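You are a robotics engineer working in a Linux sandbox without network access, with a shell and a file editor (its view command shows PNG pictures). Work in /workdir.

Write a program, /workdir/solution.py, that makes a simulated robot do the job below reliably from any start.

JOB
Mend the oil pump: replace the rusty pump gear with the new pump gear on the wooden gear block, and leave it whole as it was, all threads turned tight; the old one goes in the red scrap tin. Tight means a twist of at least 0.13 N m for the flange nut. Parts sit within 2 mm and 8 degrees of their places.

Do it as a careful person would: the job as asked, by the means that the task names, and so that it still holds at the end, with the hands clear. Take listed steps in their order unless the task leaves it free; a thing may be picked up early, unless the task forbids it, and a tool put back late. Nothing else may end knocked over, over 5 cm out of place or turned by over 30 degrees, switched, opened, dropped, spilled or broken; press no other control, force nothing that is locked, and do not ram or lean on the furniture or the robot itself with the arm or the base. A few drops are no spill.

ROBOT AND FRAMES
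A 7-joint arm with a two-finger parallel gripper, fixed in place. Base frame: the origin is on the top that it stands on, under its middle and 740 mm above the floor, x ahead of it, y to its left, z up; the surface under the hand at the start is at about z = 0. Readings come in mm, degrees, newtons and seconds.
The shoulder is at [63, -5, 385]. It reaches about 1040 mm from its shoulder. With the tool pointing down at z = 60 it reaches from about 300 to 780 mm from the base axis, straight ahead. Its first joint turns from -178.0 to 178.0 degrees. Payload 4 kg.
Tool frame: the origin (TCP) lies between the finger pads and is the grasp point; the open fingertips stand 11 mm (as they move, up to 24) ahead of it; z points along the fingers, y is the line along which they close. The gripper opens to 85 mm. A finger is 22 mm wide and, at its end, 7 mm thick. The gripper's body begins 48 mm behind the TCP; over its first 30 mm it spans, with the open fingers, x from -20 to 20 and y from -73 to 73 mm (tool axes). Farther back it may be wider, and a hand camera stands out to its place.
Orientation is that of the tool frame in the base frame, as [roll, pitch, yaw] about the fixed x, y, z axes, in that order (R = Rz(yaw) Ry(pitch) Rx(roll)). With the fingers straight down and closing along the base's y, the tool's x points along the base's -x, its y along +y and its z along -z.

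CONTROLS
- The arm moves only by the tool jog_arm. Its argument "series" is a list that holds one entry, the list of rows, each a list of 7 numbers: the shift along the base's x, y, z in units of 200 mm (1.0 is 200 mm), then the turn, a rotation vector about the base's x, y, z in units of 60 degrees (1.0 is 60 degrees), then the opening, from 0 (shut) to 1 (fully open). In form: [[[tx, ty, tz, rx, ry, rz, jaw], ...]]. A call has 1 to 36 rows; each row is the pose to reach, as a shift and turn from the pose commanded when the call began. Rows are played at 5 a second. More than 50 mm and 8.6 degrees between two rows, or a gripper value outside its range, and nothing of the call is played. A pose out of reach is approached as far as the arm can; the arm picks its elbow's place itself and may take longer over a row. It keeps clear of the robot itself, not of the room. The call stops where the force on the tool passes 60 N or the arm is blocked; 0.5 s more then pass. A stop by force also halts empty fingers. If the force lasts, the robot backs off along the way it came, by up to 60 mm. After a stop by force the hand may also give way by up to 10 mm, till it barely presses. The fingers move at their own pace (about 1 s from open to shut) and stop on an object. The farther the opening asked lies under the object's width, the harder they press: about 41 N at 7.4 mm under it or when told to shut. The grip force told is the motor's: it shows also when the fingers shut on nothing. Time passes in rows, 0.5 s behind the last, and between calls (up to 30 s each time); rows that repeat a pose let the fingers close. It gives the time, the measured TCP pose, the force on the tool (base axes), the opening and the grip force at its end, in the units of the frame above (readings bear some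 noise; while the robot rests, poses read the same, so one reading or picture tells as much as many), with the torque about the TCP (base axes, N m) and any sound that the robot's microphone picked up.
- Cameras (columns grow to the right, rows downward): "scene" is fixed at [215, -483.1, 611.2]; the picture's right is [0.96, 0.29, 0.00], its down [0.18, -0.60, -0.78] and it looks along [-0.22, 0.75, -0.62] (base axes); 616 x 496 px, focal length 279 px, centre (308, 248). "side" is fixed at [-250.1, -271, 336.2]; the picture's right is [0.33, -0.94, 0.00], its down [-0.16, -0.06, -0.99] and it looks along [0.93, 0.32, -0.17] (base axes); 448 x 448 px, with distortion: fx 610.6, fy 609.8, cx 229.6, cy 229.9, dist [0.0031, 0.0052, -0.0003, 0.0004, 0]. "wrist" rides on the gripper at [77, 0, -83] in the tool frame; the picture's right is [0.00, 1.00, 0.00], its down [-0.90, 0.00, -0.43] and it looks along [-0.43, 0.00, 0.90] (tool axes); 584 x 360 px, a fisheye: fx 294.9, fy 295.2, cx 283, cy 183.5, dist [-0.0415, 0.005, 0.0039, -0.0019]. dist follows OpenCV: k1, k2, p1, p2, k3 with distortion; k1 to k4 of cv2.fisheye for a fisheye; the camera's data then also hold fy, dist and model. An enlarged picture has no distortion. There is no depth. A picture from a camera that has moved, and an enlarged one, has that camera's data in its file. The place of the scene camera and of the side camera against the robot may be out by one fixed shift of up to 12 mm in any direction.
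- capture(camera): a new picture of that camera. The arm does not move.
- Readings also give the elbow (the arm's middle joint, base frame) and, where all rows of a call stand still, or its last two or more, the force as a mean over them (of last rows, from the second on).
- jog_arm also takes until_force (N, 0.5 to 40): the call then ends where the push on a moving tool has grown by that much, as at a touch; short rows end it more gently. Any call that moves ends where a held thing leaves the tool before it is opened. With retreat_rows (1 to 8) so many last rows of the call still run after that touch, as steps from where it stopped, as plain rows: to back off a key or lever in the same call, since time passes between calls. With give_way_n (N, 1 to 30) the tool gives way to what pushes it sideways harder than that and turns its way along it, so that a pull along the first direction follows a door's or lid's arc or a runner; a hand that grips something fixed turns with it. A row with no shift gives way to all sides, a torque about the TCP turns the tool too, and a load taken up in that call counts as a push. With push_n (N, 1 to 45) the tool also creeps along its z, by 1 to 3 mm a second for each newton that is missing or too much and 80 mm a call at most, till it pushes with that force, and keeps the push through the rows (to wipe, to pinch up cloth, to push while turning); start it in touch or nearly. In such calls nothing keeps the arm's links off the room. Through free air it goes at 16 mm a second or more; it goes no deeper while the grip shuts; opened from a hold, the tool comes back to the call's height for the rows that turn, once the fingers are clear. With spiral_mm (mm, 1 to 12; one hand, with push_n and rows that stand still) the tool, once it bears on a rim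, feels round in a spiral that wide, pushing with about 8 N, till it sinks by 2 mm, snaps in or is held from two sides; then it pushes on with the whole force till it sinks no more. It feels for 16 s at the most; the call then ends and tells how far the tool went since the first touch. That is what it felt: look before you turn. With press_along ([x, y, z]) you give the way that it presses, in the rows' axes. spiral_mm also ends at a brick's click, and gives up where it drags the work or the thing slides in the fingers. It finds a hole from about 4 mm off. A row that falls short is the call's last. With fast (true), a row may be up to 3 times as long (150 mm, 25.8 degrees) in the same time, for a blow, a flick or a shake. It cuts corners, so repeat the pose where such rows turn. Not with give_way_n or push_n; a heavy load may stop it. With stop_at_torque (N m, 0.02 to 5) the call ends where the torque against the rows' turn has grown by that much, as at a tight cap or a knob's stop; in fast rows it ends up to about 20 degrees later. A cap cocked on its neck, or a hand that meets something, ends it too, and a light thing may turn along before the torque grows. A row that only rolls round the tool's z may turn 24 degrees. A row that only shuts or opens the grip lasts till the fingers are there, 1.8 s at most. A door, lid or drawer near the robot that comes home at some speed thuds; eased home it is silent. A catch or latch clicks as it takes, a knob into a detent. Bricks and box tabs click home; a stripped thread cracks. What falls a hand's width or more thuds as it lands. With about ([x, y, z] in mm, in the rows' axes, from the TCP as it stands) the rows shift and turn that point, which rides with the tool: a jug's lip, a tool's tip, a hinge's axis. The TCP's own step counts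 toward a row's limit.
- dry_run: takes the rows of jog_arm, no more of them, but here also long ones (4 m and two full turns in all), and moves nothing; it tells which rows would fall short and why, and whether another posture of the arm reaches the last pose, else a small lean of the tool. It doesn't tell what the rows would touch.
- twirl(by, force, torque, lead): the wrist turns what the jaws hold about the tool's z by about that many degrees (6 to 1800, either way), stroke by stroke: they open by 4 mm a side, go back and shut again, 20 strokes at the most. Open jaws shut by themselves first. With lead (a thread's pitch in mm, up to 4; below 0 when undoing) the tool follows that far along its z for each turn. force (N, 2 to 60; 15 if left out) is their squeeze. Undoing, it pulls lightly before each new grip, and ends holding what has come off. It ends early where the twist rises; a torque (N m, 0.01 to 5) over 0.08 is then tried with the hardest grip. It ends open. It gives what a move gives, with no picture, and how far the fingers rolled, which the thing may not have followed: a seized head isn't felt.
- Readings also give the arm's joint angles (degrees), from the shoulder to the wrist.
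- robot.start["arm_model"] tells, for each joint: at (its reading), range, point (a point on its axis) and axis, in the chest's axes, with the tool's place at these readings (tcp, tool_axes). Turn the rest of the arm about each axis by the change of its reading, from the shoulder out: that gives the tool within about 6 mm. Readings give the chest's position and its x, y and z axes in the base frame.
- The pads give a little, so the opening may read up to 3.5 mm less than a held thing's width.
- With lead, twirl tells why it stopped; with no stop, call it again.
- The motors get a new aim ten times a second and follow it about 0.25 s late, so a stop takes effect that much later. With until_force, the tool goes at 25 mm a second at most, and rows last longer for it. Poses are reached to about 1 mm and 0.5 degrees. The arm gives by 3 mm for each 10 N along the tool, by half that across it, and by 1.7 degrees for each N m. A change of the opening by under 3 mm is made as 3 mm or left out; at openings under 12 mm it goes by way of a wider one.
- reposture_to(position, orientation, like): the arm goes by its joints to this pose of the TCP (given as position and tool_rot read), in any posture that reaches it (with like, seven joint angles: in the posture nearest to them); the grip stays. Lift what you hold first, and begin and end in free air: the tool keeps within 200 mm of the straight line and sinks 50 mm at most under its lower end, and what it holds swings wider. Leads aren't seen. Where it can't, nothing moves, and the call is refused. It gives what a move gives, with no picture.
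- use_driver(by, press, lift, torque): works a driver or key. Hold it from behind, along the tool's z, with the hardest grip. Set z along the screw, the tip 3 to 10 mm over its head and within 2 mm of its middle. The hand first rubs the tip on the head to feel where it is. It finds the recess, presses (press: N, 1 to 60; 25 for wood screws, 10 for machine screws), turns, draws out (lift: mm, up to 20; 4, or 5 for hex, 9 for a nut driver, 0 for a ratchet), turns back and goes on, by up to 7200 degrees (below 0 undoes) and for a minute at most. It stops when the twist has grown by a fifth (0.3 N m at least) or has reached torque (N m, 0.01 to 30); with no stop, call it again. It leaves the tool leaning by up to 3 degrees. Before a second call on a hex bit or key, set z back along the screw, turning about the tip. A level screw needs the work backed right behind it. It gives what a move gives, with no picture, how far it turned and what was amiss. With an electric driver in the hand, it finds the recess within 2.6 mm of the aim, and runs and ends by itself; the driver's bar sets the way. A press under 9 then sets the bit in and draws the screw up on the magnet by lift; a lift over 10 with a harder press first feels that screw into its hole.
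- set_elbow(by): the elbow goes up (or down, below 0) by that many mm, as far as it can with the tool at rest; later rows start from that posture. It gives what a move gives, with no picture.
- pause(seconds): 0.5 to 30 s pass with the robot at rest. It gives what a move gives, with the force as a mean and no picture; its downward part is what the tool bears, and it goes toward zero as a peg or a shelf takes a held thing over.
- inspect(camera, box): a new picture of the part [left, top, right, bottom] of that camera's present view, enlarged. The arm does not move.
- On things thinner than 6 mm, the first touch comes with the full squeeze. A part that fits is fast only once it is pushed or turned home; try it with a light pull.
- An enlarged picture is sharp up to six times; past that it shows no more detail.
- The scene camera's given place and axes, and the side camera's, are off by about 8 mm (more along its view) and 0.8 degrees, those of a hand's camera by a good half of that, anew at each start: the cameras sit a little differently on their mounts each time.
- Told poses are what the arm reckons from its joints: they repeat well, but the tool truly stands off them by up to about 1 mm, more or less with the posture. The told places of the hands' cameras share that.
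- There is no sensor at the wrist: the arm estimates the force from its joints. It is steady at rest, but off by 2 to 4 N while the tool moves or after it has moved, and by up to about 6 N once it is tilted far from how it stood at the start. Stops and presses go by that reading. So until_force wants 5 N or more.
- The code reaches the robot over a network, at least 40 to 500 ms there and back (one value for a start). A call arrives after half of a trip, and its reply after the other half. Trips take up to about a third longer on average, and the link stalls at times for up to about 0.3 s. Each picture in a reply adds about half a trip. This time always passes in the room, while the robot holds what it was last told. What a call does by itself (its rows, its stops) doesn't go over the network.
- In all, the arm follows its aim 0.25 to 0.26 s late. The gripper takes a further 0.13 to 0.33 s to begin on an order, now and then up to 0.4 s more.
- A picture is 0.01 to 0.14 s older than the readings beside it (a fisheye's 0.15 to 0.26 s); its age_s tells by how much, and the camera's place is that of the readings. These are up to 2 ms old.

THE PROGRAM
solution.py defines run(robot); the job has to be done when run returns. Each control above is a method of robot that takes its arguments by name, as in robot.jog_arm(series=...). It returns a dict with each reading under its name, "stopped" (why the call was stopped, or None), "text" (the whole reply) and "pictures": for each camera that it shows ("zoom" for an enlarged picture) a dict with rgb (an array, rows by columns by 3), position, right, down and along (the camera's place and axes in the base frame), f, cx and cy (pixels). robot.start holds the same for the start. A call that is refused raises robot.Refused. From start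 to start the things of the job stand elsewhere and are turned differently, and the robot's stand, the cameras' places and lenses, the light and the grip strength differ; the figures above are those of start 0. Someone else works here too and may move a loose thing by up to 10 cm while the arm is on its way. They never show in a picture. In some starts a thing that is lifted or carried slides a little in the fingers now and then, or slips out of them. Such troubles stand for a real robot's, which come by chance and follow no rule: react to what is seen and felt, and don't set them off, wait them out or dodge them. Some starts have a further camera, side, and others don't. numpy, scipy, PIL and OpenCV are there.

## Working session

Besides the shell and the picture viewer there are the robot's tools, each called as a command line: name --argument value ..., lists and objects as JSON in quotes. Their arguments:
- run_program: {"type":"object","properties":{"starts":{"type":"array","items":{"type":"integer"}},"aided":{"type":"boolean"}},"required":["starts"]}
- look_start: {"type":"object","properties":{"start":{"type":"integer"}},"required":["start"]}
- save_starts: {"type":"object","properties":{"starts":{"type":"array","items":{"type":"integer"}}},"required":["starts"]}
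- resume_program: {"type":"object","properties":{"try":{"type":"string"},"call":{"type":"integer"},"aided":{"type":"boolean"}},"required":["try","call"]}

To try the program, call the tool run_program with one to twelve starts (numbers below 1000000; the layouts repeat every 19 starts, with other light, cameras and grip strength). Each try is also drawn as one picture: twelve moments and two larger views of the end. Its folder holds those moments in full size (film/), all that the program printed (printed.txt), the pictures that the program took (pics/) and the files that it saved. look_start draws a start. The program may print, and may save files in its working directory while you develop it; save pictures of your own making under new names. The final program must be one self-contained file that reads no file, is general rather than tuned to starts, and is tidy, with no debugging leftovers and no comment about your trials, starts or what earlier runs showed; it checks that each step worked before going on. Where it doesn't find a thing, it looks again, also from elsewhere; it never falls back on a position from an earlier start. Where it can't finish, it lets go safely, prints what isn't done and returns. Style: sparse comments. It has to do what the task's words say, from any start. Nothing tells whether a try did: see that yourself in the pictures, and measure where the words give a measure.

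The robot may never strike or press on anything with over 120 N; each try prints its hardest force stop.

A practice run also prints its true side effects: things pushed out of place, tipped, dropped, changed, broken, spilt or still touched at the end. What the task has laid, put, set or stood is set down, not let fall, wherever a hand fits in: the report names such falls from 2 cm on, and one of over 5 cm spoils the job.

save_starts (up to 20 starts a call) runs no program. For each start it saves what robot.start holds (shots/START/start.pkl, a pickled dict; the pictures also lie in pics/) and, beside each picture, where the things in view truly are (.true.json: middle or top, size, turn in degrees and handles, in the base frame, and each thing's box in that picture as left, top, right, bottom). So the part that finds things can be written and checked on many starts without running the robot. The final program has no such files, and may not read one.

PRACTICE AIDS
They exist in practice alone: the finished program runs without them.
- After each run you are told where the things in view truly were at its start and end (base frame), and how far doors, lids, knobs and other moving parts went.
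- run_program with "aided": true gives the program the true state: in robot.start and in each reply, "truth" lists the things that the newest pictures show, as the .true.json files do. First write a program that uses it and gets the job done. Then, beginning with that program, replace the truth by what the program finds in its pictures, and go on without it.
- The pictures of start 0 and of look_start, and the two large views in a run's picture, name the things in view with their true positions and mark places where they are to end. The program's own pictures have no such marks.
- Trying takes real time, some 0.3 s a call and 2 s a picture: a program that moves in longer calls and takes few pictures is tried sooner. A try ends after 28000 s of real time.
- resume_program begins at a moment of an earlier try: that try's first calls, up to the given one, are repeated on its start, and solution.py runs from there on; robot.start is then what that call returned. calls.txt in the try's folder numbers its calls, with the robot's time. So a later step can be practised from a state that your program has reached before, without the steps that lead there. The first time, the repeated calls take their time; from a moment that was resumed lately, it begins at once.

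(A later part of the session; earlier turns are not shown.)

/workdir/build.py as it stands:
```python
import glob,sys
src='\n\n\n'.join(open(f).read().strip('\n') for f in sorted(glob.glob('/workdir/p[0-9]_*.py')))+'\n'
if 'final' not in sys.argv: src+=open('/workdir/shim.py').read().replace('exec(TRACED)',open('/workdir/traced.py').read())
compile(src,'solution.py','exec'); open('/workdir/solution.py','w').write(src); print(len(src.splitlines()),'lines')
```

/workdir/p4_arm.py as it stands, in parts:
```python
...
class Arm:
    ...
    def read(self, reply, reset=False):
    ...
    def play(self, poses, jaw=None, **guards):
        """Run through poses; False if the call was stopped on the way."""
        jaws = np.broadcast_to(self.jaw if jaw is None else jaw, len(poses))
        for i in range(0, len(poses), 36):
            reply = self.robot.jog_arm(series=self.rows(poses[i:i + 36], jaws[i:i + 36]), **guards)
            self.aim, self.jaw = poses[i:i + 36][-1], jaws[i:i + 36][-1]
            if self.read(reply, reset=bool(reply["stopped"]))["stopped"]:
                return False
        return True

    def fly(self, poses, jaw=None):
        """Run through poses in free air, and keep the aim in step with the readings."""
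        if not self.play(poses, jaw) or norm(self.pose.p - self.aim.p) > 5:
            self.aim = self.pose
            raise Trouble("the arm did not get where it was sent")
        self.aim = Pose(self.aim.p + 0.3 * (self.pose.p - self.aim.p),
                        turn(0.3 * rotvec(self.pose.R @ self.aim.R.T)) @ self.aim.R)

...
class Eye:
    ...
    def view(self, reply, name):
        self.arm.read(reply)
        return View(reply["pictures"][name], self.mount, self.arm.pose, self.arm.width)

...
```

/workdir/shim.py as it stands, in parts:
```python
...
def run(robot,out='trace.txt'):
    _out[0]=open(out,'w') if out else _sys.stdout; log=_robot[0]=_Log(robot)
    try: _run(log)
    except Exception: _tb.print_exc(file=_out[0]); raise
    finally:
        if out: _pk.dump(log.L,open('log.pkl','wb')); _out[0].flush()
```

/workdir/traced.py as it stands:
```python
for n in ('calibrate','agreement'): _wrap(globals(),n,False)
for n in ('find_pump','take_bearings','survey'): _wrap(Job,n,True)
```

run_program --starts '[19,21,22,23,24,25,27,28,30,33,34,37]' --aided true

```text
start 19: the program crashed; ended at 2 s after 1 calls; force stops 0; side effects: none; picture: runs/011_start19/film.png
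truly, at the start (base frame, mm): pump gear middle [325.0, 103.0, 28.0], turned 9.0 degrees; brass wear plate middle [474.0, 134.0, 55.0], turned -135.0 degrees; pump cover middle [474.0, 134.0, 69.0], turned -135.0 degrees; flange nut middle [513.0, 174.0, 82.0], turned -135.0 degrees; flange nut middle [434.0, 95.0, 82.0], turned -135.0 degrees; scrap top [512.0, 3.0, 4.0], turned -141.0 degrees; oil pump leaflet middle [617.0, -171.0, 133.0], turned -136.0 degrees; red scrap tin middle [512.0, 3.0, 18.0], turned -141.0 degrees; wooden gear block middle [332.0, 35.0, 13.0], turned -135.0 degrees; black lock washer middle [293.0, -96.0, 19.0], turned 8.0 degrees; red-ringed gear middle [293.0, -216.0, 22.0], turned -113.0 degrees; distance sleeve middle [233.0, -35.0, 15.0], turned -25.0 degrees; needle bearing middle [233.0, -156.0, 22.0], turned -124.0 degrees; left gear board middle [233.0, -156.0, 9.0], turned -135.0 degrees; ribbed wooden rest middle [647.0, 258.0, 8.0], turned -135.0 degrees
truly, at the end (base frame, mm): pump gear middle [325.0, 103.0, 28.0], turned 9.0 degrees; brass wear plate middle [474.0, 134.0, 55.0], turned -135.0 degrees; pump cover middle [474.0, 134.0, 69.0], turned -135.0 degrees; flange nut middle [513.0, 174.0, 82.0], turned -135.0 degrees; flange nut middle [434.0, 95.0, 82.0], turned -135.0 degrees; scrap top [512.0, 3.0, 4.0], turned -141.0 degrees; oil pump leaflet middle [617.0, -171.0, 133.0], turned -136.0 degrees; red scrap tin middle [512.0, 3.0, 18.0], turned -141.0 degrees; wooden gear block middle [332.0, 35.0, 13.0], turned -135.0 degrees; black lock washer middle [293.0, -96.0, 19.0], turned 8.0 degrees; red-ringed gear middle [293.0, -216.0, 22.0], turned -113.0 degrees; distance sleeve middle [233.0, -35.0, 15.0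], turned -25.0 degrees; needle bearing middle [233.0, -156.0, 22.0], turned -124.0 degrees; left gear board middle [233.0, -156.0, 9.0], turned -135.0 degrees; ribbed wooden rest middle [647.0, 258.0, 8.0], turned -135.0 degrees
Traceback (most recent call last):
  File "solution.py", line 748, in run
    try: _run(log)
         ~~~~^^^^^
  File "solution.py", line 699, in run
    Job(robot).take_bearings()
    ~~~~~~~~~~~~~~~~~~~~~~~~^^
  File "solution.py", line 735, in _g
    try: r=f(*a,**kw)
           ~^^^^^^^^^
  File "solution.py", line 683, in take_bearings
    pump = self.find_pump()
  File "solution.py", line 735, in _g
    try: r=f(*a,**kw)
           ~^^^^^^^^^
  File "solution.py", line 663, in find_pump
    guesses = self.pump_guesses(View(pictures["scene"])) + self.pump_guesses(self.eye.capture())
                                                                             ~~~~~~~~~~~~~~~~^^
  File "solution.py", line 607, in capture
    return self.view(self.arm.robot.capture(camera="wrist"), "wrist")
           ~~~~~~~~~^^^^^^^^^^^^^^^^^^^^^^^^^^^^^^^^^^^^^^^^^^^^^^^^^
  File "solution.py", line 603, in view
    self.arm.read(reply)
    ~~~~~~~~~~~~~^^^^^^^
  File "solution.py", line 517, in read
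    self.reply, self.width = reply, reply["width"]
                                    ~~~~~^^^^^^^^^
KeyError: 'width'

start 21: the program crashed; ended at 1 s after 1 calls; force stops 0; side effects: none; picture: runs/011_start21/film.png
truly, at the start (base frame, mm): pump gear middle [428.0, 302.0, 28.0], turned -159.0 degrees; brass wear plate middle [615.0, 276.0, 55.0], turned -135.0 degrees; pump cover middle [615.0, 276.0, 69.0], turned -135.0 degrees; flange nut middle [655.0, 315.0, 82.0], turned -135.0 degrees; flange nut middle [576.0, 236.0, 82.0], turned -135.0 degrees; scrap top [557.0, 104.0, 4.0], turned 40.0 degrees
truly, at the end (base frame, mm): pump gear middle [428.0, 302.0, 28.0], turned -159.0 degrees; brass wear plate middle [615.0, 276.0, 55.0], turned -135.0 degrees; pump cover middle [615.0, 276.0, 69.0], turned -135.0 degrees; flange nut middle [655.0, 315.0, 82.0], turned -135.0 degrees; flange nut middle [576.0, 236.0, 82.0], turned -135.0 degrees; scrap top [557.0, 104.0, 4.0], turned 40.0 degrees
Traceback (most recent call last):
  File "solution.py", line 748, in run
    try: _run(log)
         ~~~~^^^^^
  File "solution.py", line 699, in run
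    Job(robot).take_bearings()
    ~~~~~~~~~~~~~~~~~~~~~~~~^^
  File "solution.py", line 735, in _g
    try: r=f(*a,**kw)
           ~^^^^^^^^^
  File "solution.py", line 683, in take_bearings
    pump = self.find_pump()
  File "solution.py", line 735, in _g
    try: r=f(*a,**kw)
           ~^^^^^^^^^
  File "solution.py", line 663, in find_pump
    guesses = self.pump_guesses(View(pictures["scene"])) + self.pump_guesses(self.eye.capture())
                                                                             ~~~~~~~~~~~~~~~~^^
  File "solution.py", line 607, in capture
    return self.view(self.arm.robot.capture(camera="wrist"), "wrist")
           ~~~~~~~~~^^^^^^^^^^^^^^^^^^^^^^^^^^^^^^^^^^^^^^^^^^^^^^^^^
  File "solution.py", line 603, in view
    self.arm.read(reply)
    ~~~~~~~~~~~~~^^^^^^^
  File "solution.py", line 517, in read
    self.reply, self.width = reply, reply["width"]
                                    ~~~~~^^^^^^^^^
KeyError: 'width'

start 22: the program crashed; ended at 3 s after 1 calls; force stops 0; side effects: none; picture: runs/011_start22/film.png
truly, at the start (base frame, mm): pump gear middle [224.0, 397.0, 20.0], turned -38.0 degrees; brass wear plate middle [92.0, 361.0, 55.0], turned 45.0 degrees; pump cover middle [92.0, 361.0, 69.0], turned 45.0 degrees; flange nut middle [52.0, 321.0, 82.0], turned 45.0 degrees; flange nut middle [131.0, 400.0, 82.0], turned 45.0 degrees; scrap top [158.0, 538.0, 4.0], turned 46.0 degrees; oil pump leaflet middle [-83.0, 598.0, 133.0], turned 49.0 degrees; red scrap tin middle [158.0, 538.0, 18.0], turned 46.0 degrees; ribbed wooden rest middle [-81.0, 237.0, 8.0], turned 45.0 degrees; wooden gear block middle [285.0, 449.0, 13.0], turned 39.0 degrees; black lock washer middle [272.0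, 590.0, 19.0], turned -172.0 degrees
truly, at the end (base frame, mm): pump gear middle [224.0, 397.0, 20.0], turned -38.0 degrees; brass wear plate middle [92.0, 361.0, 55.0], turned 45.0 degrees; pump cover middle [92.0, 361.0, 69.0], turned 45.0 degrees; flange nut middle [52.0, 321.0, 82.0], turned 45.0 degrees; flange nut middle [131.0, 400.0, 82.0], turned 45.0 degrees; scrap top [158.0, 538.0, 4.0], turned 46.0 degrees; oil pump leaflet middle [-83.0, 598.0, 133.0], turned 49.0 degrees; red scrap tin middle [158.0, 538.0, 18.0], turned 46.0 degrees; ribbed wooden rest middle [-81.0, 237.0, 8.0], turned 45.0 degrees; wooden gear block middle [285.0, 449.0, 13.0], turned 39.0 degrees; black lock washer middle [272.0, 590.0, 19.0], turned -172.0 degrees
Traceback (most recent call last):
  File "solution.py", line 748, in run
    try: _run(log)
         ~~~~^^^^^
  File "solution.py", line 699, in run
    Job(robot).take_bearings()
    ~~~~~~~~~~~~~~~~~~~~~~~~^^
  File "solution.py", line 735, in _g
    try: r=f(*a,**kw)
           ~^^^^^^^^^
  File "solution.py", line 683, in take_bearings
    pump = self.find_pump()
  File "solution.py", line 735, in _g
    try: r=f(*a,**kw)
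           ~^^^^^^^^^
  File "solution.py", line 663, in find_pump
    guesses = self.pump_guesses(View(pictures["scene"])) + self.pump_guesses(self.eye.capture())
                                                                             ~~~~~~~~~~~~~~~~^^
  File "solution.py", line 607, in capture
    return self.view(self.arm.robot.capture(camera="wrist"), "wrist")
           ~~~~~~~~~^^^^^^^^^^^^^^^^^^^^^^^^^^^^^^^^^^^^^^^^^^^^^^^^^
  File "solution.py", line 603, in view
    self.arm.read(reply)
    ~~~~~~~~~~~~~^^^^^^^
  File "solution.py", line 517, in read
    self.reply, self.width = reply, reply["width"]
                                    ~~~~~^^^^^^^^^
KeyError: 'width'

start 23: the program crashed; ended at 2 s after 1 calls; force stops 0; side effects: none; picture: runs/011_start23/film.png
truly, at the start (base frame, mm): pump gear middle [354.0, 558.0, 28.0], turned 17.0 degrees; brass wear plate middle [240.0, 530.0, 55.0], turned -90.0 degrees; pump cover middle [240.0, 530.0, 69.0], turned -90.0 degrees; flange nut middle [240.0, 586.0, 82.0], turned -90.0 degrees; flange nut middle [240.0, 474.0, 82.0], turned -90.0 degrees; scrap top [365.0, 428.0, 4.0], turned -91.0 degrees; wooden gear block middle [210.0, 360.0, 13.0], turned -90.0 degrees; distance sleeve middle [190.0, 240.0, 15.0], turned 20.0 degrees
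truly, at the end (base frame, mm): pump gear middle [354.0, 558.0, 28.0], turned 17.0 degrees; brass wear plate middle [240.0, 530.0, 55.0], turned -90.0 degrees; pump cover middle [240.0, 530.0, 69.0], turned -90.0 degrees; flange nut middle [240.0, 586.0, 82.0], turned -90.0 degrees; flange nut middle [240.0, 474.0, 82.0], turned -90.0 degrees; scrap top [365.0, 428.0, 4.0], turned -91.0 degrees; wooden gear block middle [210.0, 360.0, 13.0], turned -90.0 degrees; distance sleeve middle [190.0, 240.0, 15.0], turned 20.0 degrees
Traceback (most recent call last):
  File "solution.py", line 748, in run
    try: _run(log)
         ~~~~^^^^^
  File "solution.py", line 699, in run
    Job(robot).take_bearings()
    ~~~~~~~~~~~~~~~~~~~~~~~~^^
  File "solution.py", line 735, in _g
    try: r=f(*a,**kw)
           ~^^^^^^^^^
  File "solution.py", line 683, in take_bearings
    pump = self.find_pump()
  File "solution.py", line 735, in _g
    try: r=f(*a,**kw)
           ~^^^^^^^^^
  File "solution.py", line 663, in find_pump
    guesses = self.pump_guesses(View(pictures["scene"])) + self.pump_guesses(self.eye.capture())
                                                                             ~~~~~~~~~~~~~~~~^^
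  File "solution.py", line 607, in capture
    return self.view(self.arm.robot.capture(camera="wrist"), "wrist")
           ~~~~~~~~~^^^^^^^^^^^^^^^^^^^^^^^^^^^^^^^^^^^^^^^^^^^^^^^^^
  File "solution.py", line 603, in view
    self.arm.read(reply)
    ~~~~~~~~~~~~~^^^^^^^
  File "solution.py", line 517, in read
    self.reply, self.width = reply, reply["width"]
                                    ~~~~~^^^^^^^^^
KeyError: 'width'

start 24: the program crashed; ended at 3 s after 1 calls; force stops 0; side effects: none; picture: runs/011_start24/film.png
truly, at the start (base frame, mm): pump gear middle [509.0, 281.0, 28.0], turned -51.0 degrees; brass wear plate middle [544.0, 205.0, 55.0], turned -135.0 degrees; pump cover middle [544.0, 205.0, 69.0], turned -135.0 degrees; flange nut middle [584.0, 245.0, 82.0], turned -135.0 degrees; flange nut middle [505.0, 165.0, 82.0], turned -135.0 degrees; scrap top [484.0, 23.0, 4.0], turned -136.0 degrees; wooden gear block middle [403.0, 106.0, 13.0], turned -135.0 degrees; distance sleeve middle [304.0, 35.0, 15.0], turned -25.0 degrees; red scrap tin middle [484.0, 23.0, 18.0], turned -136.0 degrees; black lock washer middle [364.0, -25.0, 19.0], turned 8.0 degrees; yellow-ringed gear middle [244.0, -25.0, 18.0], turned -36.0 degrees
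truly, at the end (base frame, mm): pump gear middle [509.0, 281.0, 28.0], turned -51.0 degrees; brass wear plate middle [544.0, 205.0, 55.0], turned -135.0 degrees; pump cover middle [544.0, 205.0, 69.0], turned -135.0 degrees; flange nut middle [584.0, 245.0, 82.0], turned -135.0 degrees; flange nut middle [505.0, 165.0, 82.0], turned -135.0 degrees; scrap top [484.0, 23.0, 4.0], turned -136.0 degrees; wooden gear block middle [403.0, 106.0, 13.0], turned -135.0 degrees; distance sleeve middle [304.0, 35.0, 15.0], turned -25.0 degrees; red scrap tin middle [484.0, 23.0, 18.0], turned -136.0 degrees; black lock washer middle [364.0, -25.0, 19.0], turned 8.0 degrees; yellow-ringed gear middle [244.0, -25.0, 18.0], turned -36.0 degrees
Traceback (most recent call last):
  File "solution.py", line 748, in run
    try: _run(log)
         ~~~~^^^^^
  File "solution.py", line 699, in run
    Job(robot).take_bearings()
    ~~~~~~~~~~~~~~~~~~~~~~~~^^
  File "solution.py", line 735, in _g
    try: r=f(*a,**kw)
           ~^^^^^^^^^
  File "solution.py", line 683, in take_bearings
    pump = self.find_pump()
  File "solution.py", line 735, in _g
    try: r=f(*a,**kw)
           ~^^^^^^^^^
  File "solution.py", line 663, in find_pump
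    guesses = self.pump_guesses(View(pictures["scene"])) + self.pump_guesses(self.eye.capture())
                                                                             ~~~~~~~~~~~~~~~~^^
  File "solution.py", line 607, in capture
    return self.view(self.arm.robot.capture(camera="wrist"), "wrist")
           ~~~~~~~~~^^^^^^^^^^^^^^^^^^^^^^^^^^^^^^^^^^^^^^^^^^^^^^^^^
  File "solution.py", line 603, in view
    self.arm.read(reply)
    ~~~~~~~~~~~~~^^^^^^^
  File "solution.py", line 517, in read
    self.reply, self.width = reply, reply["width"]
                                    ~~~~~^^^^^^^^^
KeyError: 'width'

start 25: the program crashed; ended at 2 s after 1 calls; force stops 0; side effects: none; picture: runs/011_start25/film.png
truly, at the start (base frame, mm): pump gear middle [442.0, 231.0, 28.0], turned 141.0 degrees; brass wear plate middle [545.0, 205.0, 55.0], turned -135.0 degrees; pump cover middle [545.0, 205.0, 69.0], turned -135.0 degrees; flange nut middle [584.0, 245.0, 82.0], turned -135.0 degrees; flange nut middle [505.0, 165.0, 82.0], turned -135.0 degrees; scrap top [522.0, -11.0, 4.0], turned -140.0 degrees; red scrap tin middle [522.0, -11.0, 18.0], turned -140.0 degrees; wooden gear block middle [403.0, 106.0, 13.0], turned -135.0 degrees; oil pump leaflet middle [800.0, 20.0, 133.0], turned -133.0 degrees; black lock washer middle [364.0, -25.0, 19.0], turned 8.0 degrees; distance sleeve middle [304.0, 35.0, 15.0], turned -25.0 degrees; red-ringed gear middle [364.0, -145.0, 22.0], turned -113.0 degrees; needle bearing middle [304.0, -85.0, 22.0], turned -124.0 degrees; left gear board middle [304.0, -85.0, 9.0], turned -135.0 degrees
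truly, at the end (base frame, mm): pump gear middle [442.0, 231.0, 28.0], turned 141.0 degrees; brass wear plate middle [545.0, 205.0, 55.0], turned -135.0 degrees; pump cover middle [545.0, 205.0, 69.0], turned -135.0 degrees; flange nut middle [584.0, 245.0, 82.0], turned -135.0 degrees; flange nut middle [505.0, 165.0, 82.0], turned -135.0 degrees; scrap top [522.0, -11.0, 4.0], turned -140.0 degrees; red scrap tin middle [522.0, -11.0, 18.0], turned -140.0 degrees; wooden gear block middle [403.0, 106.0, 13.0], turned -135.0 degrees; oil pump leaflet middle [800.0, 20.0, 133.0], turned -133.0 degrees; black lock washer middle [364.0, -25.0, 19.0], turned 8.0 degrees; distance sleeve middle [304.0, 35.0, 15.0], turned -25.0 degrees; red-ringed gear middle [364.0, -145.0, 22.0], turned -113.0 degrees; needle bearing middle [304.0, -85.0, 22.0], turned -124.0 degrees; left gear board middle [304.0, -85.0, 9.0], turned -135.0 degrees
Traceback (most recent call last):
  File "solution.py", line 748, in run
    try: _run(log)
         ~~~~^^^^^
  File "solution.py", line 699, in run
    Job(robot).take_bearings()
    ~~~~~~~~~~~~~~~~~~~~~~~~^^
  File "solution.py", line 735, in _g
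    try: r=f(*a,**kw)
           ~^^^^^^^^^
  File "solution.py", line 683, in take_bearings
    pump = self.find_pump()
  File "solution.py", line 735, in _g
    try: r=f(*a,**kw)
           ~^^^^^^^^^
  File "solution.py", line 663, in find_pump
    guesses = self.pump_guesses(View(pictures["scene"])) + self.pump_guesses(self.eye.capture())
                                                                             ~~~~~~~~~~~~~~~~^^
  File "solution.py", line 607, in capture
    return self.view(self.arm.robot.capture(camera="wrist"), "wrist")
           ~~~~~~~~~^^^^^^^^^^^^^^^^^^^^^^^^^^^^^^^^^^^^^^^^^^^^^^^^^
  File "solution.py", line 603, in view
    self.arm.read(reply)
    ~~~~~~~~~~~~~^^^^^^^
  File "solution.py", line 517, in read
    self.reply, self.width = reply, reply["width"]
                                    ~~~~~^^^^^^^^^
KeyError: 'width'

start 27: the program crashed; ended at 2 s after 1 calls; force stops 0; side effects: none; picture: runs/011_start27/film.png
truly, at the start (base frame, mm): pump gear middle [333.0, 155.0, 28.0], turned -108.0 degrees; brass wear plate middle [320.0, 240.0, 55.0], turned 0.0 degrees; pump cover middle [320.0, 240.0, 69.0], turned 0.0 degrees; flange nut middle [264.0, 240.0, 82.0], turned 0.0 degrees; flange nut middle [376.0, 240.0, 82.0], turned 0.0 degrees; scrap top [464.0, 357.0, 4.0], turned -8.0 degrees; oil pump leaflet middle [269.0, 535.0, 133.0], turned 2.0 degrees; ribbed wooden rest middle [110.0, 275.0, 8.0], turned 0.0 degrees
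truly, at the end (base frame, mm): pump gear middle [333.0, 155.0, 28.0], turned -108.0 degrees; brass wear plate middle [320.0, 240.0, 55.0], turned 0.0 degrees; pump cover middle [320.0, 240.0, 69.0], turned 0.0 degrees; flange nut middle [264.0, 240.0, 82.0], turned 0.0 degrees; flange nut middle [376.0, 240.0, 82.0], turned 0.0 degrees; scrap top [464.0, 357.0, 4.0], turned -8.0 degrees; oil pump leaflet middle [269.0, 535.0, 133.0], turned 2.0 degrees; ribbed wooden rest middle [110.0, 275.0, 8.0], turned 0.0 degrees
Traceback (most recent call last):
  File "solution.py", line 748, in run
    try: _run(log)
         ~~~~^^^^^
  File "solution.py", line 699, in run
    Job(robot).take_bearings()
    ~~~~~~~~~~~~~~~~~~~~~~~~^^
  File "solution.py", line 735, in _g
    try: r=f(*a,**kw)
           ~^^^^^^^^^
  File "solution.py", line 683, in take_bearings
    pump = self.find_pump()
  File "solution.py", line 735, in _g
    try: r=f(*a,**kw)
           ~^^^^^^^^^
  File "solution.py", line 663, in find_pump
    guesses = self.pump_guesses(View(pictures["scene"])) + self.pump_guesses(self.eye.capture())
                                                                             ~~~~~~~~~~~~~~~~^^
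  File "solution.py", line 607, in capture
    return self.view(self.arm.robot.capture(camera="wrist"), "wrist")
           ~~~~~~~~~^^^^^^^^^^^^^^^^^^^^^^^^^^^^^^^^^^^^^^^^^^^^^^^^^
  File "solution.py", line 603, in view
    self.arm.read(reply)
    ~~~~~~~~~~~~~^^^^^^^
  File "solution.py", line 517, in read
    self.reply, self.width = reply, reply["width"]
                                    ~~~~~^^^^^^^^^
KeyError: 'width'

start 28: the program crashed; ended at 2 s after 1 calls; force stops 0; side effects: none; picture: runs/011_start28/film.png
truly, at the start (base frame, mm): pump gear middle [537.0, -96.0, 28.0], turned -92.0 degrees; brass wear plate middle [630.0, -240.0, 55.0], turned 180.0 degrees; pump cover middle [630.0, -240.0, 69.0], turned -180.0 degrees; flange nut middle [686.0, -240.0, 82.0], turned -180.0 degrees; flange nut middle [574.0, -240.0, 82.0], turned -180.0 degrees; scrap top [464.0, -340.0, 4.0], turned -178.0 degrees; red-ringed gear middle [255.0, -360.0, 22.0], turned -158.0 degrees; mainshaft nut middle [170.0, -360.0, 16.0], turned 180.0 degrees; needle bearing middle [255.0, -275.0, 22.0], turned -169.0 degrees; mainshaft leaflet middle [50.0, -539.0, 133.0], turned -180.0 degrees; grooved shift sleeve middle [170.0, -275.0, 21.0], turned -125.0 degrees; left gear board middle [255.0, -275.0, 9.0], turned -180.0 degrees; black lock washer middle [340.0, -275.0, 19.0], turned -37.0 degrees; yellow-ringed gear middle [255.0, -190.0, 18.0], turned -81.0 degrees; brass synchro ring middle [170.0, -190.0, 20.0], turned -147.0 degrees; distance sleeve middle [340.0, -190.0, 15.0], turned -70.0 degrees
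truly, at the end (base frame, mm): pump gear middle [537.0, -96.0, 28.0], turned -92.0 degrees; brass wear plate middle [630.0, -240.0, 55.0], turned 180.0 degrees; pump cover middle [630.0, -240.0, 69.0], turned -180.0 degrees; flange nut middle [686.0, -240.0, 82.0], turned -180.0 degrees; flange nut middle [574.0, -240.0, 82.0], turned -180.0 degrees; scrap top [464.0, -340.0, 4.0], turned -178.0 degrees; red-ringed gear middle [255.0, -360.0, 22.0], turned -158.0 degrees; mainshaft nut middle [170.0, -360.0, 16.0], turned 180.0 degrees; needle bearing middle [255.0, -275.0, 22.0], turned -169.0 degrees; mainshaft leaflet middle [50.0, -539.0, 133.0], turned -180.0 degrees; grooved shift sleeve middle [170.0, -275.0, 21.0], turned -125.0 degrees; left gear board middle [255.0, -275.0, 9.0], turned -180.0 degrees; black lock washer middle [340.0, -275.0, 19.0], turned -37.0 degrees; yellow-ringed gear middle [255.0, -190.0, 18.0], turned -81.0 degrees; brass synchro ring middle [170.0, -190.0, 20.0], turned -147.0 degrees; distance sleeve middle [340.0, -190.0, 15.0], turned -70.0 degrees
Traceback (most recent call last):
  File "solution.py", line 748, in run
    try: _run(log)
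         ~~~~^^^^^
  File "solution.py", line 699, in run
    Job(robot).take_bearings()
    ~~~~~~~~~~~~~~~~~~~~~~~~^^
  File "solution.py", line 735, in _g
    try: r=f(*a,**kw)
           ~^^^^^^^^^
  File "solution.py", line 683, in take_bearings
    pump = self.find_pump()
  File "solution.py", line 735, in _g
    try: r=f(*a,**kw)
           ~^^^^^^^^^
  File "solution.py", line 663, in find_pump
    guesses = self.pump_guesses(View(pictures["scene"])) + self.pump_guesses(self.eye.capture())
                                                                             ~~~~~~~~~~~~~~~~^^
  File "solution.py", line 607, in capture
    return self.view(self.arm.robot.capture(camera="wrist"), "wrist")
           ~~~~~~~~~^^^^^^^^^^^^^^^^^^^^^^^^^^^^^^^^^^^^^^^^^^^^^^^^^
  File "solution.py", line 603, in view
    self.arm.read(reply)
    ~~~~~~~~~~~~~^^^^^^^
  File "solution.py", line 517, in read
    self.reply, self.width = reply, reply["width"]
                                    ~~~~~^^^^^^^^^
KeyError: 'width'

start 30: the program crashed; ended at 3 s after 1 calls; force stops 0; side effects: none; picture: runs/011_start30/film.png
truly, at the start (base frame, mm): pump gear middle [407.0, 74.0, 28.0], turned -60.0 degrees; brass wear plate middle [270.0, 190.0, 55.0], turned 0.0 degrees; pump cover middle [270.0, 190.0, 69.0], turned 0.0 degrees; flange nut middle [214.0, 190.0, 82.0], turned 0.0 degrees; flange nut middle [326.0, 190.0, 82.0], turned 0.0 degrees; scrap top [435.0, 290.0, 4.0], turned 0.0 degrees; distance sleeve middle [560.0, 140.0, 15.0], turned 110.0 degrees; yellow-ringed gear middle [645.0, 140.0, 18.0], turned 99.0 degrees; wooden gear block middle [440.0, 160.0, 13.0], turned 0.0 degrees; brass synchro ring middle [730.0, 140.0,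 20.0], turned 33.0 degrees; black lock washer middle [560.0, 225.0, 19.0], turned 143.0 degrees; needle bearing middle [645.0, 225.0, 22.0], turned 11.0 degrees
truly, at the end (base frame, mm): pump gear middle [407.0, 74.0, 28.0], turned -60.0 degrees; brass wear plate middle [270.0, 190.0, 55.0], turned 0.0 degrees; pump cover middle [270.0, 190.0, 69.0], turned 0.0 degrees; flange nut middle [214.0, 190.0, 82.0], turned 0.0 degrees; flange nut middle [326.0, 190.0, 82.0], turned 0.0 degrees; scrap top [435.0, 290.0, 4.0], turned 0.0 degrees; distance sleeve middle [560.0, 140.0, 15.0], turned 110.0 degrees; yellow-ringed gear middle [645.0, 140.0, 18.0], turned 99.0 degrees; wooden gear block middle [440.0, 160.0, 13.0], turned 0.0 degrees; brass synchro ring middle [730.0, 140.0, 20.0], turned 33.0 degrees; black lock washer middle [560.0, 225.0, 19.0], turned 143.0 degrees; needle bearing middle [645.0, 225.0, 22.0], turned 11.0 degrees
Traceback (most recent call last):
  File "solution.py", line 748, in run
    try: _run(log)
         ~~~~^^^^^
  File "solution.py", line 699, in run
    Job(robot).take_bearings()
    ~~~~~~~~~~~~~~~~~~~~~~~~^^
  File "solution.py", line 735, in _g
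    try: r=f(*a,**kw)
           ~^^^^^^^^^
  File "solution.py", line 683, in take_bearings
    pump = self.find_pump()
  File "solution.py", line 735, in _g
    try: r=f(*a,**kw)
           ~^^^^^^^^^
  File "solution.py", line 663, in find_pump
    guesses = self.pump_guesses(View(pictures["scene"])) + self.pump_guesses(self.eye.capture())
                                                                             ~~~~~~~~~~~~~~~~^^
  File "solution.py", line 607, in capture
    return self.view(self.arm.robot.capture(camera="wrist"), "wrist")
           ~~~~~~~~~^^^^^^^^^^^^^^^^^^^^^^^^^^^^^^^^^^^^^^^^^^^^^^^^^
  File "solution.py", line 603, in view
    self.arm.read(reply)
    ~~~~~~~~~~~~~^^^^^^^
  File "solution.py", line 517, in read
    self.reply, self.width = reply, reply["width"]
                                    ~~~~~^^^^^^^^^
KeyError: 'width'

start 33: the program crashed; ended at 2 s after 1 calls; force stops 0; side effects: none; picture: runs/011_start33/film.png
truly, at the start (base frame, mm): pump gear middle [635.0, -333.0, 28.0], turned 73.0 degrees; brass wear plate middle [630.0, -240.0, 55.0], turned 180.0 degrees; pump cover middle [630.0, -240.0, 69.0], turned -180.0 degrees; flange nut middle [686.0, -240.0, 82.0], turned -180.0 degrees; flange nut middle [574.0, -240.0, 82.0], turned -180.0 degrees; scrap top [480.0, -357.0, 4.0], turned -179.0 degrees; wooden gear block middle [460.0, -210.0, 13.0], turned 180.0 degrees; red scrap tin middle [480.0, -357.0, 18.0], turned -179.0 degrees; distance sleeve middle [340.0, -190.0, 15.0], turned -70.0 degrees; black lock washer middle [340.0, -275.0, 19.0], turned -37.0 degrees; yellow-ringed gear middle [255.0, -190.0, 18.0], turned -81.0 degrees; needle bearing middle [255.0, -275.0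, 22.0], turned -169.0 degrees; left gear board middle [255.0, -275.0, 9.0], turned 180.0 degrees; oil pump leaflet middle [572.0, -544.0, 133.0], turned -178.0 degrees; red-ringed gear middle [255.0, -360.0, 22.0], turned -158.0 degrees; brass synchro ring middle [170.0, -190.0, 20.0], turned -147.0 degrees
truly, at the end (base frame, mm): pump gear middle [635.0, -333.0, 28.0], turned 73.0 degrees; brass wear plate middle [630.0, -240.0, 55.0], turned 180.0 degrees; pump cover middle [630.0, -240.0, 69.0], turned -180.0 degrees; flange nut middle [686.0, -240.0, 82.0], turned -180.0 degrees; flange nut middle [574.0, -240.0, 82.0], turned -180.0 degrees; scrap top [480.0, -357.0, 4.0], turned -179.0 degrees; wooden gear block middle [460.0, -210.0, 13.0], turned 180.0 degrees; red scrap tin middle [480.0, -357.0, 18.0], turned -179.0 degrees; distance sleeve middle [340.0, -190.0, 15.0], turned -70.0 degrees; black lock washer middle [340.0, -275.0, 19.0], turned -37.0 degrees; yellow-ringed gear middle [255.0, -190.0, 18.0], turned -81.0 degrees; needle bearing middle [255.0, -275.0, 22.0], turned -169.0 degrees; left gear board middle [255.0, -275.0, 9.0], turned 180.0 degrees; oil pump leaflet middle [572.0, -544.0, 133.0], turned -178.0 degrees; red-ringed gear middle [255.0, -360.0, 22.0], turned -158.0 degrees; brass synchro ring middle [170.0, -190.0, 20.0], turned -147.0 degrees
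Traceback (most recent call last):
  File "solution.py", line 748, in run
    try: _run(log)
         ~~~~^^^^^
  File "solution.py", line 699, in run
    Job(robot).take_bearings()
    ~~~~~~~~~~~~~~~~~~~~~~~~^^
  File "solution.py", line 735, in _g
    try: r=f(*a,**kw)
           ~^^^^^^^^^
  File "solution.py", line 683, in take_bearings
    pump = self.find_pump()
  File "solution.py", line 735, in _g
    try: r=f(*a,**kw)
           ~^^^^^^^^^
  File "solution.py", line 663, in find_pump
    guesses = self.pump_guesses(View(pictures["scene"])) + self.pump_guesses(self.eye.capture())
                                                                             ~~~~~~~~~~~~~~~~^^
  File "solution.py", line 607, in capture
    return self.view(self.arm.robot.capture(camera="wrist"), "wrist")
           ~~~~~~~~~^^^^^^^^^^^^^^^^^^^^^^^^^^^^^^^^^^^^^^^^^^^^^^^^^
  File "solution.py", line 603, in view
    self.arm.read(reply)
    ~~~~~~~~~~~~~^^^^^^^
  File "solution.py", line 517, in read
    self.reply, self.width = reply, reply["width"]
                                    ~~~~~^^^^^^^^^
KeyError: 'width'

start 34: the program crashed; ended at 2 s after 1 calls; force stops 0; side effects: none; picture: runs/011_start34/film.png
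truly, at the start (base frame, mm): pump gear middle [122.0, 363.0, 22.0], turned -128.0 degrees; brass wear plate middle [240.0, 530.0, 55.0], turned -90.0 degrees; pump cover middle [240.0, 530.0, 69.0], turned -90.0 degrees; flange nut middle [240.0, 586.0, 82.0], turned -90.0 degrees; flange nut middle [240.0, 474.0, 82.0], turned -90.0 degrees; scrap top [322.0, 364.0, 4.0], turned -85.0 degrees; red-ringed gear middle [360.0, 155.0, 22.0], turned -68.0 degrees; mainshaft leaflet middle [539.0, -50.0, 133.0], turned -90.0 degrees; mainshaft nut middle [360.0, 70.0, 16.0], turned -90.0 degrees; needle bearing middle [275.0, 155.0, 22.0], turned -79.0 degrees; black lock washer middle [275.0, 240.0, 19.0], turned 53.0 degrees; left gear board middle [275.0, 155.0, 9.0], turned -90.0 degrees; grooved shift sleeve middle [275.0, 70.0, 21.0], turned -35.0 degrees; red scrap tin middle [322.0, 364.0, 18.0], turned -85.0 degrees; yellow-ringed gear middle [190.0, 155.0, 18.0], turned 9.0 degrees; distance sleeve middle [190.0, 240.0, 15.0], turned 20.0 degrees
truly, at the end (base frame, mm): pump gear middle [122.0, 363.0, 22.0], turned -128.0 degrees; brass wear plate middle [240.0, 530.0, 55.0], turned -90.0 degrees; pump cover middle [240.0, 530.0, 69.0], turned -90.0 degrees; flange nut middle [240.0, 586.0, 82.0], turned -90.0 degrees; flange nut middle [240.0, 474.0, 82.0], turned -90.0 degrees; scrap top [322.0, 364.0, 4.0], turned -85.0 degrees; red-ringed gear middle [360.0, 155.0, 22.0], turned -68.0 degrees; mainshaft leaflet middle [539.0, -50.0, 133.0], turned -90.0 degrees; mainshaft nut middle [360.0, 70.0, 16.0], turned -90.0 degrees; needle bearing middle [275.0, 155.0, 22.0], turned -79.0 degrees; black lock washer middle [275.0, 240.0, 19.0], turned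 53.0 degrees; left gear board middle [275.0, 155.0, 9.0], turned -90.0 degrees; grooved shift sleeve middle [275.0, 70.0, 21.0], turned -35.0 degrees; red scrap tin middle [322.0, 364.0, 18.0], turned -85.0 degrees; yellow-ringed gear middle [190.0, 155.0, 18.0], turned 9.0 degrees; distance sleeve middle [190.0, 240.0, 15.0], turned 20.0 degrees
Traceback (most recent call last):
  File "solution.py", line 748, in run
    try: _run(log)
         ~~~~^^^^^
  File "solution.py", line 699, in run
    Job(robot).take_bearings()
    ~~~~~~~~~~~~~~~~~~~~~~~~^^
  File "solution.py", line 735, in _g
    try: r=f(*a,**kw)
           ~^^^^^^^^^
  File "solution.py", line 683, in take_bearings
    pump = self.find_pump()
  File "solution.py", line 735, in _g
    try: r=f(*a,**kw)
           ~^^^^^^^^^
  File "solution.py", line 663, in find_pump
    guesses = self.pump_guesses(View(pictures["scene"])) + self.pump_guesses(self.eye.capture())
                                                                             ~~~~~~~~~~~~~~~~^^
  File "solution.py", line 607, in capture
    return self.view(self.arm.robot.capture(camera="wrist"), "wrist")
           ~~~~~~~~~^^^^^^^^^^^^^^^^^^^^^^^^^^^^^^^^^^^^^^^^^^^^^^^^^
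  File "solution.py", line 603, in view
    self.arm.read(reply)
    ~~~~~~~~~~~~~^^^^^^^
  File "solution.py", line 517, in read
    self.reply, self.width = reply, reply["width"]
                                    ~~~~~^^^^^^^^^
KeyError: 'width'

start 37: the program crashed; ended at 1 s after 1 calls; force stops 0; side effects: none; picture: runs/011_start37/film.png
truly, at the start (base frame, mm): pump gear middle [297.0, 55.0, 28.0], turned 136.0 degrees; brass wear plate middle [270.0, 190.0, 55.0], turned 0.0 degrees; pump cover middle [270.0, 190.0, 69.0], turned 0.0 degrees; flange nut middle [214.0, 190.0, 82.0], turned 0.0 degrees; flange nut middle [326.0, 190.0, 82.0], turned 0.0 degrees; scrap top [435.0, 290.0, 4.0], turned 0.0 degrees; red scrap tin middle [435.0, 290.0, 18.0], turned 0.0 degrees; wooden gear block middle [440.0, 160.0, 13.0], turned 0.0 degrees; black lock washer middle [560.0, 225.0, 19.0], turned 143.0 degrees; distance sleeve middle [560.0, 140.0, 15.0], turned 110.0 degrees; needle bearing middle [645.0, 225.0, 22.0], turned 11.0 degrees; red-ringed gear middle [645.0, 310.0, 22.0], turned 22.0 degrees; left gear board middle [645.0, 225.0, 9.0], turned 0.0 degrees; yellow-ringed gear middle [645.0, 140.0, 18.0], turned 99.0 degrees; oil pump leaflet middle [238.0, 458.0, 133.0], turned 1.0 degrees; grooved shift sleeve middle [730.0, 225.0, 21.0], turned 55.0 degrees
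truly, at the end (base frame, mm): pump gear middle [297.0, 55.0, 28.0], turned 136.0 degrees; brass wear plate middle [270.0, 190.0, 55.0], turned 0.0 degrees; pump cover middle [270.0, 190.0, 69.0], turned 0.0 degrees; flange nut middle [214.0, 190.0, 82.0], turned 0.0 degrees; flange nut middle [326.0, 190.0, 82.0], turned 0.0 degrees; scrap top [435.0, 290.0, 4.0], turned 0.0 degrees; red scrap tin middle [435.0, 290.0, 18.0], turned 0.0 degrees; wooden gear block middle [440.0, 160.0, 13.0], turned 0.0 degrees; black lock washer middle [560.0, 225.0, 19.0], turned 143.0 degrees; distance sleeve middle [560.0, 140.0, 15.0], turned 110.0 degrees; needle bearing middle [645.0, 225.0, 22.0], turned 11.0 degrees; red-ringed gear middle [645.0, 310.0, 22.0], turned 22.0 degrees; left gear board middle [645.0, 225.0, 9.0], turned 0.0 degrees; yellow-ringed gear middle [645.0, 140.0, 18.0], turned 99.0 degrees; oil pump leaflet middle [238.0, 458.0, 133.0], turned 1.0 degrees; grooved shift sleeve middle [730.0, 225.0, 21.0], turned 55.0 degrees
Traceback (most recent call last):
  File "solution.py", line 748, in run
    try: _run(log)
         ~~~~^^^^^
  File "solution.py", line 699, in run
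    Job(robot).take_bearings()
    ~~~~~~~~~~~~~~~~~~~~~~~~^^
  File "solution.py", line 735, in _g
    try: r=f(*a,**kw)
           ~^^^^^^^^^
  File "solution.py", line 683, in take_bearings
    pump = self.find_pump()
  File "solution.py", line 735, in _g
    try: r=f(*a,**kw)
           ~^^^^^^^^^
  File "solution.py", line 663, in find_pump
    guesses = self.pump_guesses(View(pictures["scene"])) + self.pump_guesses(self.eye.capture())
                                                                             ~~~~~~~~~~~~~~~~^^
  File "solution.py", line 607, in capture
    return self.view(self.arm.robot.capture(camera="wrist"), "wrist")
           ~~~~~~~~~^^^^^^^^^^^^^^^^^^^^^^^^^^^^^^^^^^^^^^^^^^^^^^^^^
  File "solution.py", line 603, in view
    self.arm.read(reply)
    ~~~~~~~~~~~~~^^^^^^^
  File "solution.py", line 517, in read
    self.reply, self.width = reply, reply["width"]
                                    ~~~~~^^^^^^^^^
KeyError: 'width'
```

```bash
cd /workdir && python - <<'E'
s=open('p4_arm.py').read()
s=s.replace("        self.arm.read(reply)\n        return View","        return View")
s=s.replace('''        if not self.play(poses, jaw) or norm''','''        jaws = np.broadcast_to(self.jaw if jaw is None else jaw, len(poses))
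        if not self.play(poses + poses[-1:], np.r_[jaws, jaws[-1]]) or norm''')
open('p4_arm.py','w').write(s)
s=open('shim.py').read()
s=s.replace("_tb.print_exc(file=_out[0]); raise","_tb.print_exc(file=_out[0]); print('EXCEPTION')")
open('shim.py','w').write(s)
E
python build.py
```

```text
751 lines
```

run_program --starts '[22]' --aided true

```text
start 22: the program ran to its end; ended at 39 s after 29 calls; force stops 0; side effects: none; picture: runs/012_start22/film.png
truly, at the start (base frame, mm): pump gear middle [224.0, 397.0, 20.0], turned -38.0 degrees; brass wear plate middle [92.0, 361.0, 55.0], turned 45.0 degrees; pump cover middle [92.0, 361.0, 69.0], turned 45.0 degrees; flange nut middle [52.0, 321.0, 82.0], turned 45.0 degrees; flange nut middle [131.0, 400.0, 82.0], turned 45.0 degrees; scrap top [158.0, 538.0, 4.0], turned 46.0 degrees; oil pump leaflet middle [-83.0, 598.0, 133.0], turned 49.0 degrees; red scrap tin middle [158.0, 538.0, 18.0], turned 46.0 degrees; ribbed wooden rest middle [-81.0, 237.0, 8.0], turned 45.0 degrees; wooden gear block middle [285.0, 449.0, 13.0], turned 39.0 degrees; black lock washer middle [272.0, 590.0, 19.0], turned -172.0 degrees
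truly, at the end (base frame, mm): pump gear middle [224.0, 397.0, 20.0], turned -38.0 degrees; brass wear plate middle [92.0, 361.0, 55.0], turned 45.0 degrees; pump cover middle [92.0, 361.0, 69.0], turned 45.0 degrees; flange nut middle [52.0, 321.0, 82.0], turned 45.0 degrees; flange nut middle [131.0, 400.0, 82.0], turned 45.0 degrees; scrap top [158.0, 538.0, 4.0], turned 46.0 degrees; red scrap tin middle [158.0, 538.0, 18.0], turned 46.0 degrees; wooden gear block middle [285.0, 449.0, 13.0], turned 39.0 degrees; ribbed wooden rest middle [-81.0, 237.0, 8.0], turned 45.0 degrees; oil pump leaflet middle [-83.0, 598.0, 133.0], turned 49.0 degrees; black lock washer middle [272.0, 590.0, 19.0], turned -172.0 degrees; distance sleeve middle [332.0, 530.0, 15.0], turned 155.0 degrees; needle bearing middle [332.0, 651.0, 22.0], turned 56.0 degrees; yellow-ringed gear middle [392.0, 591.0, 18.0], turned 144.0 degrees; left gear board middle [332.0, 651.0, 9.0], turned 45.0 degrees; red-ringed gear middle [272.0, 711.0, 22.0], turned 67.0 degrees
```

```bash
cd /workdir && cat runs/012_start22/trace.txt | cut -c1-200 | tail -20
```

```text
0 0 take_bearings 
0 0  find_pump 
3 9   agreement  -> 0.66 
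3 9  find_pump  -> P(92.4 360.4 0.0 y45.5 l0) cpu6
3 9  survey [92.4, 360.4, 0.0] 330.00
18 22  survey  -> [[View View View View] [View View View View] [View View View View]] 
29 38  calibrate  -> [P(92.1 360.3 -0.0 y45.0 l0) P(-1.4 -29.5 -111.6 y0.2 l0)] 
29 38  agreement  -> 0.65 
```

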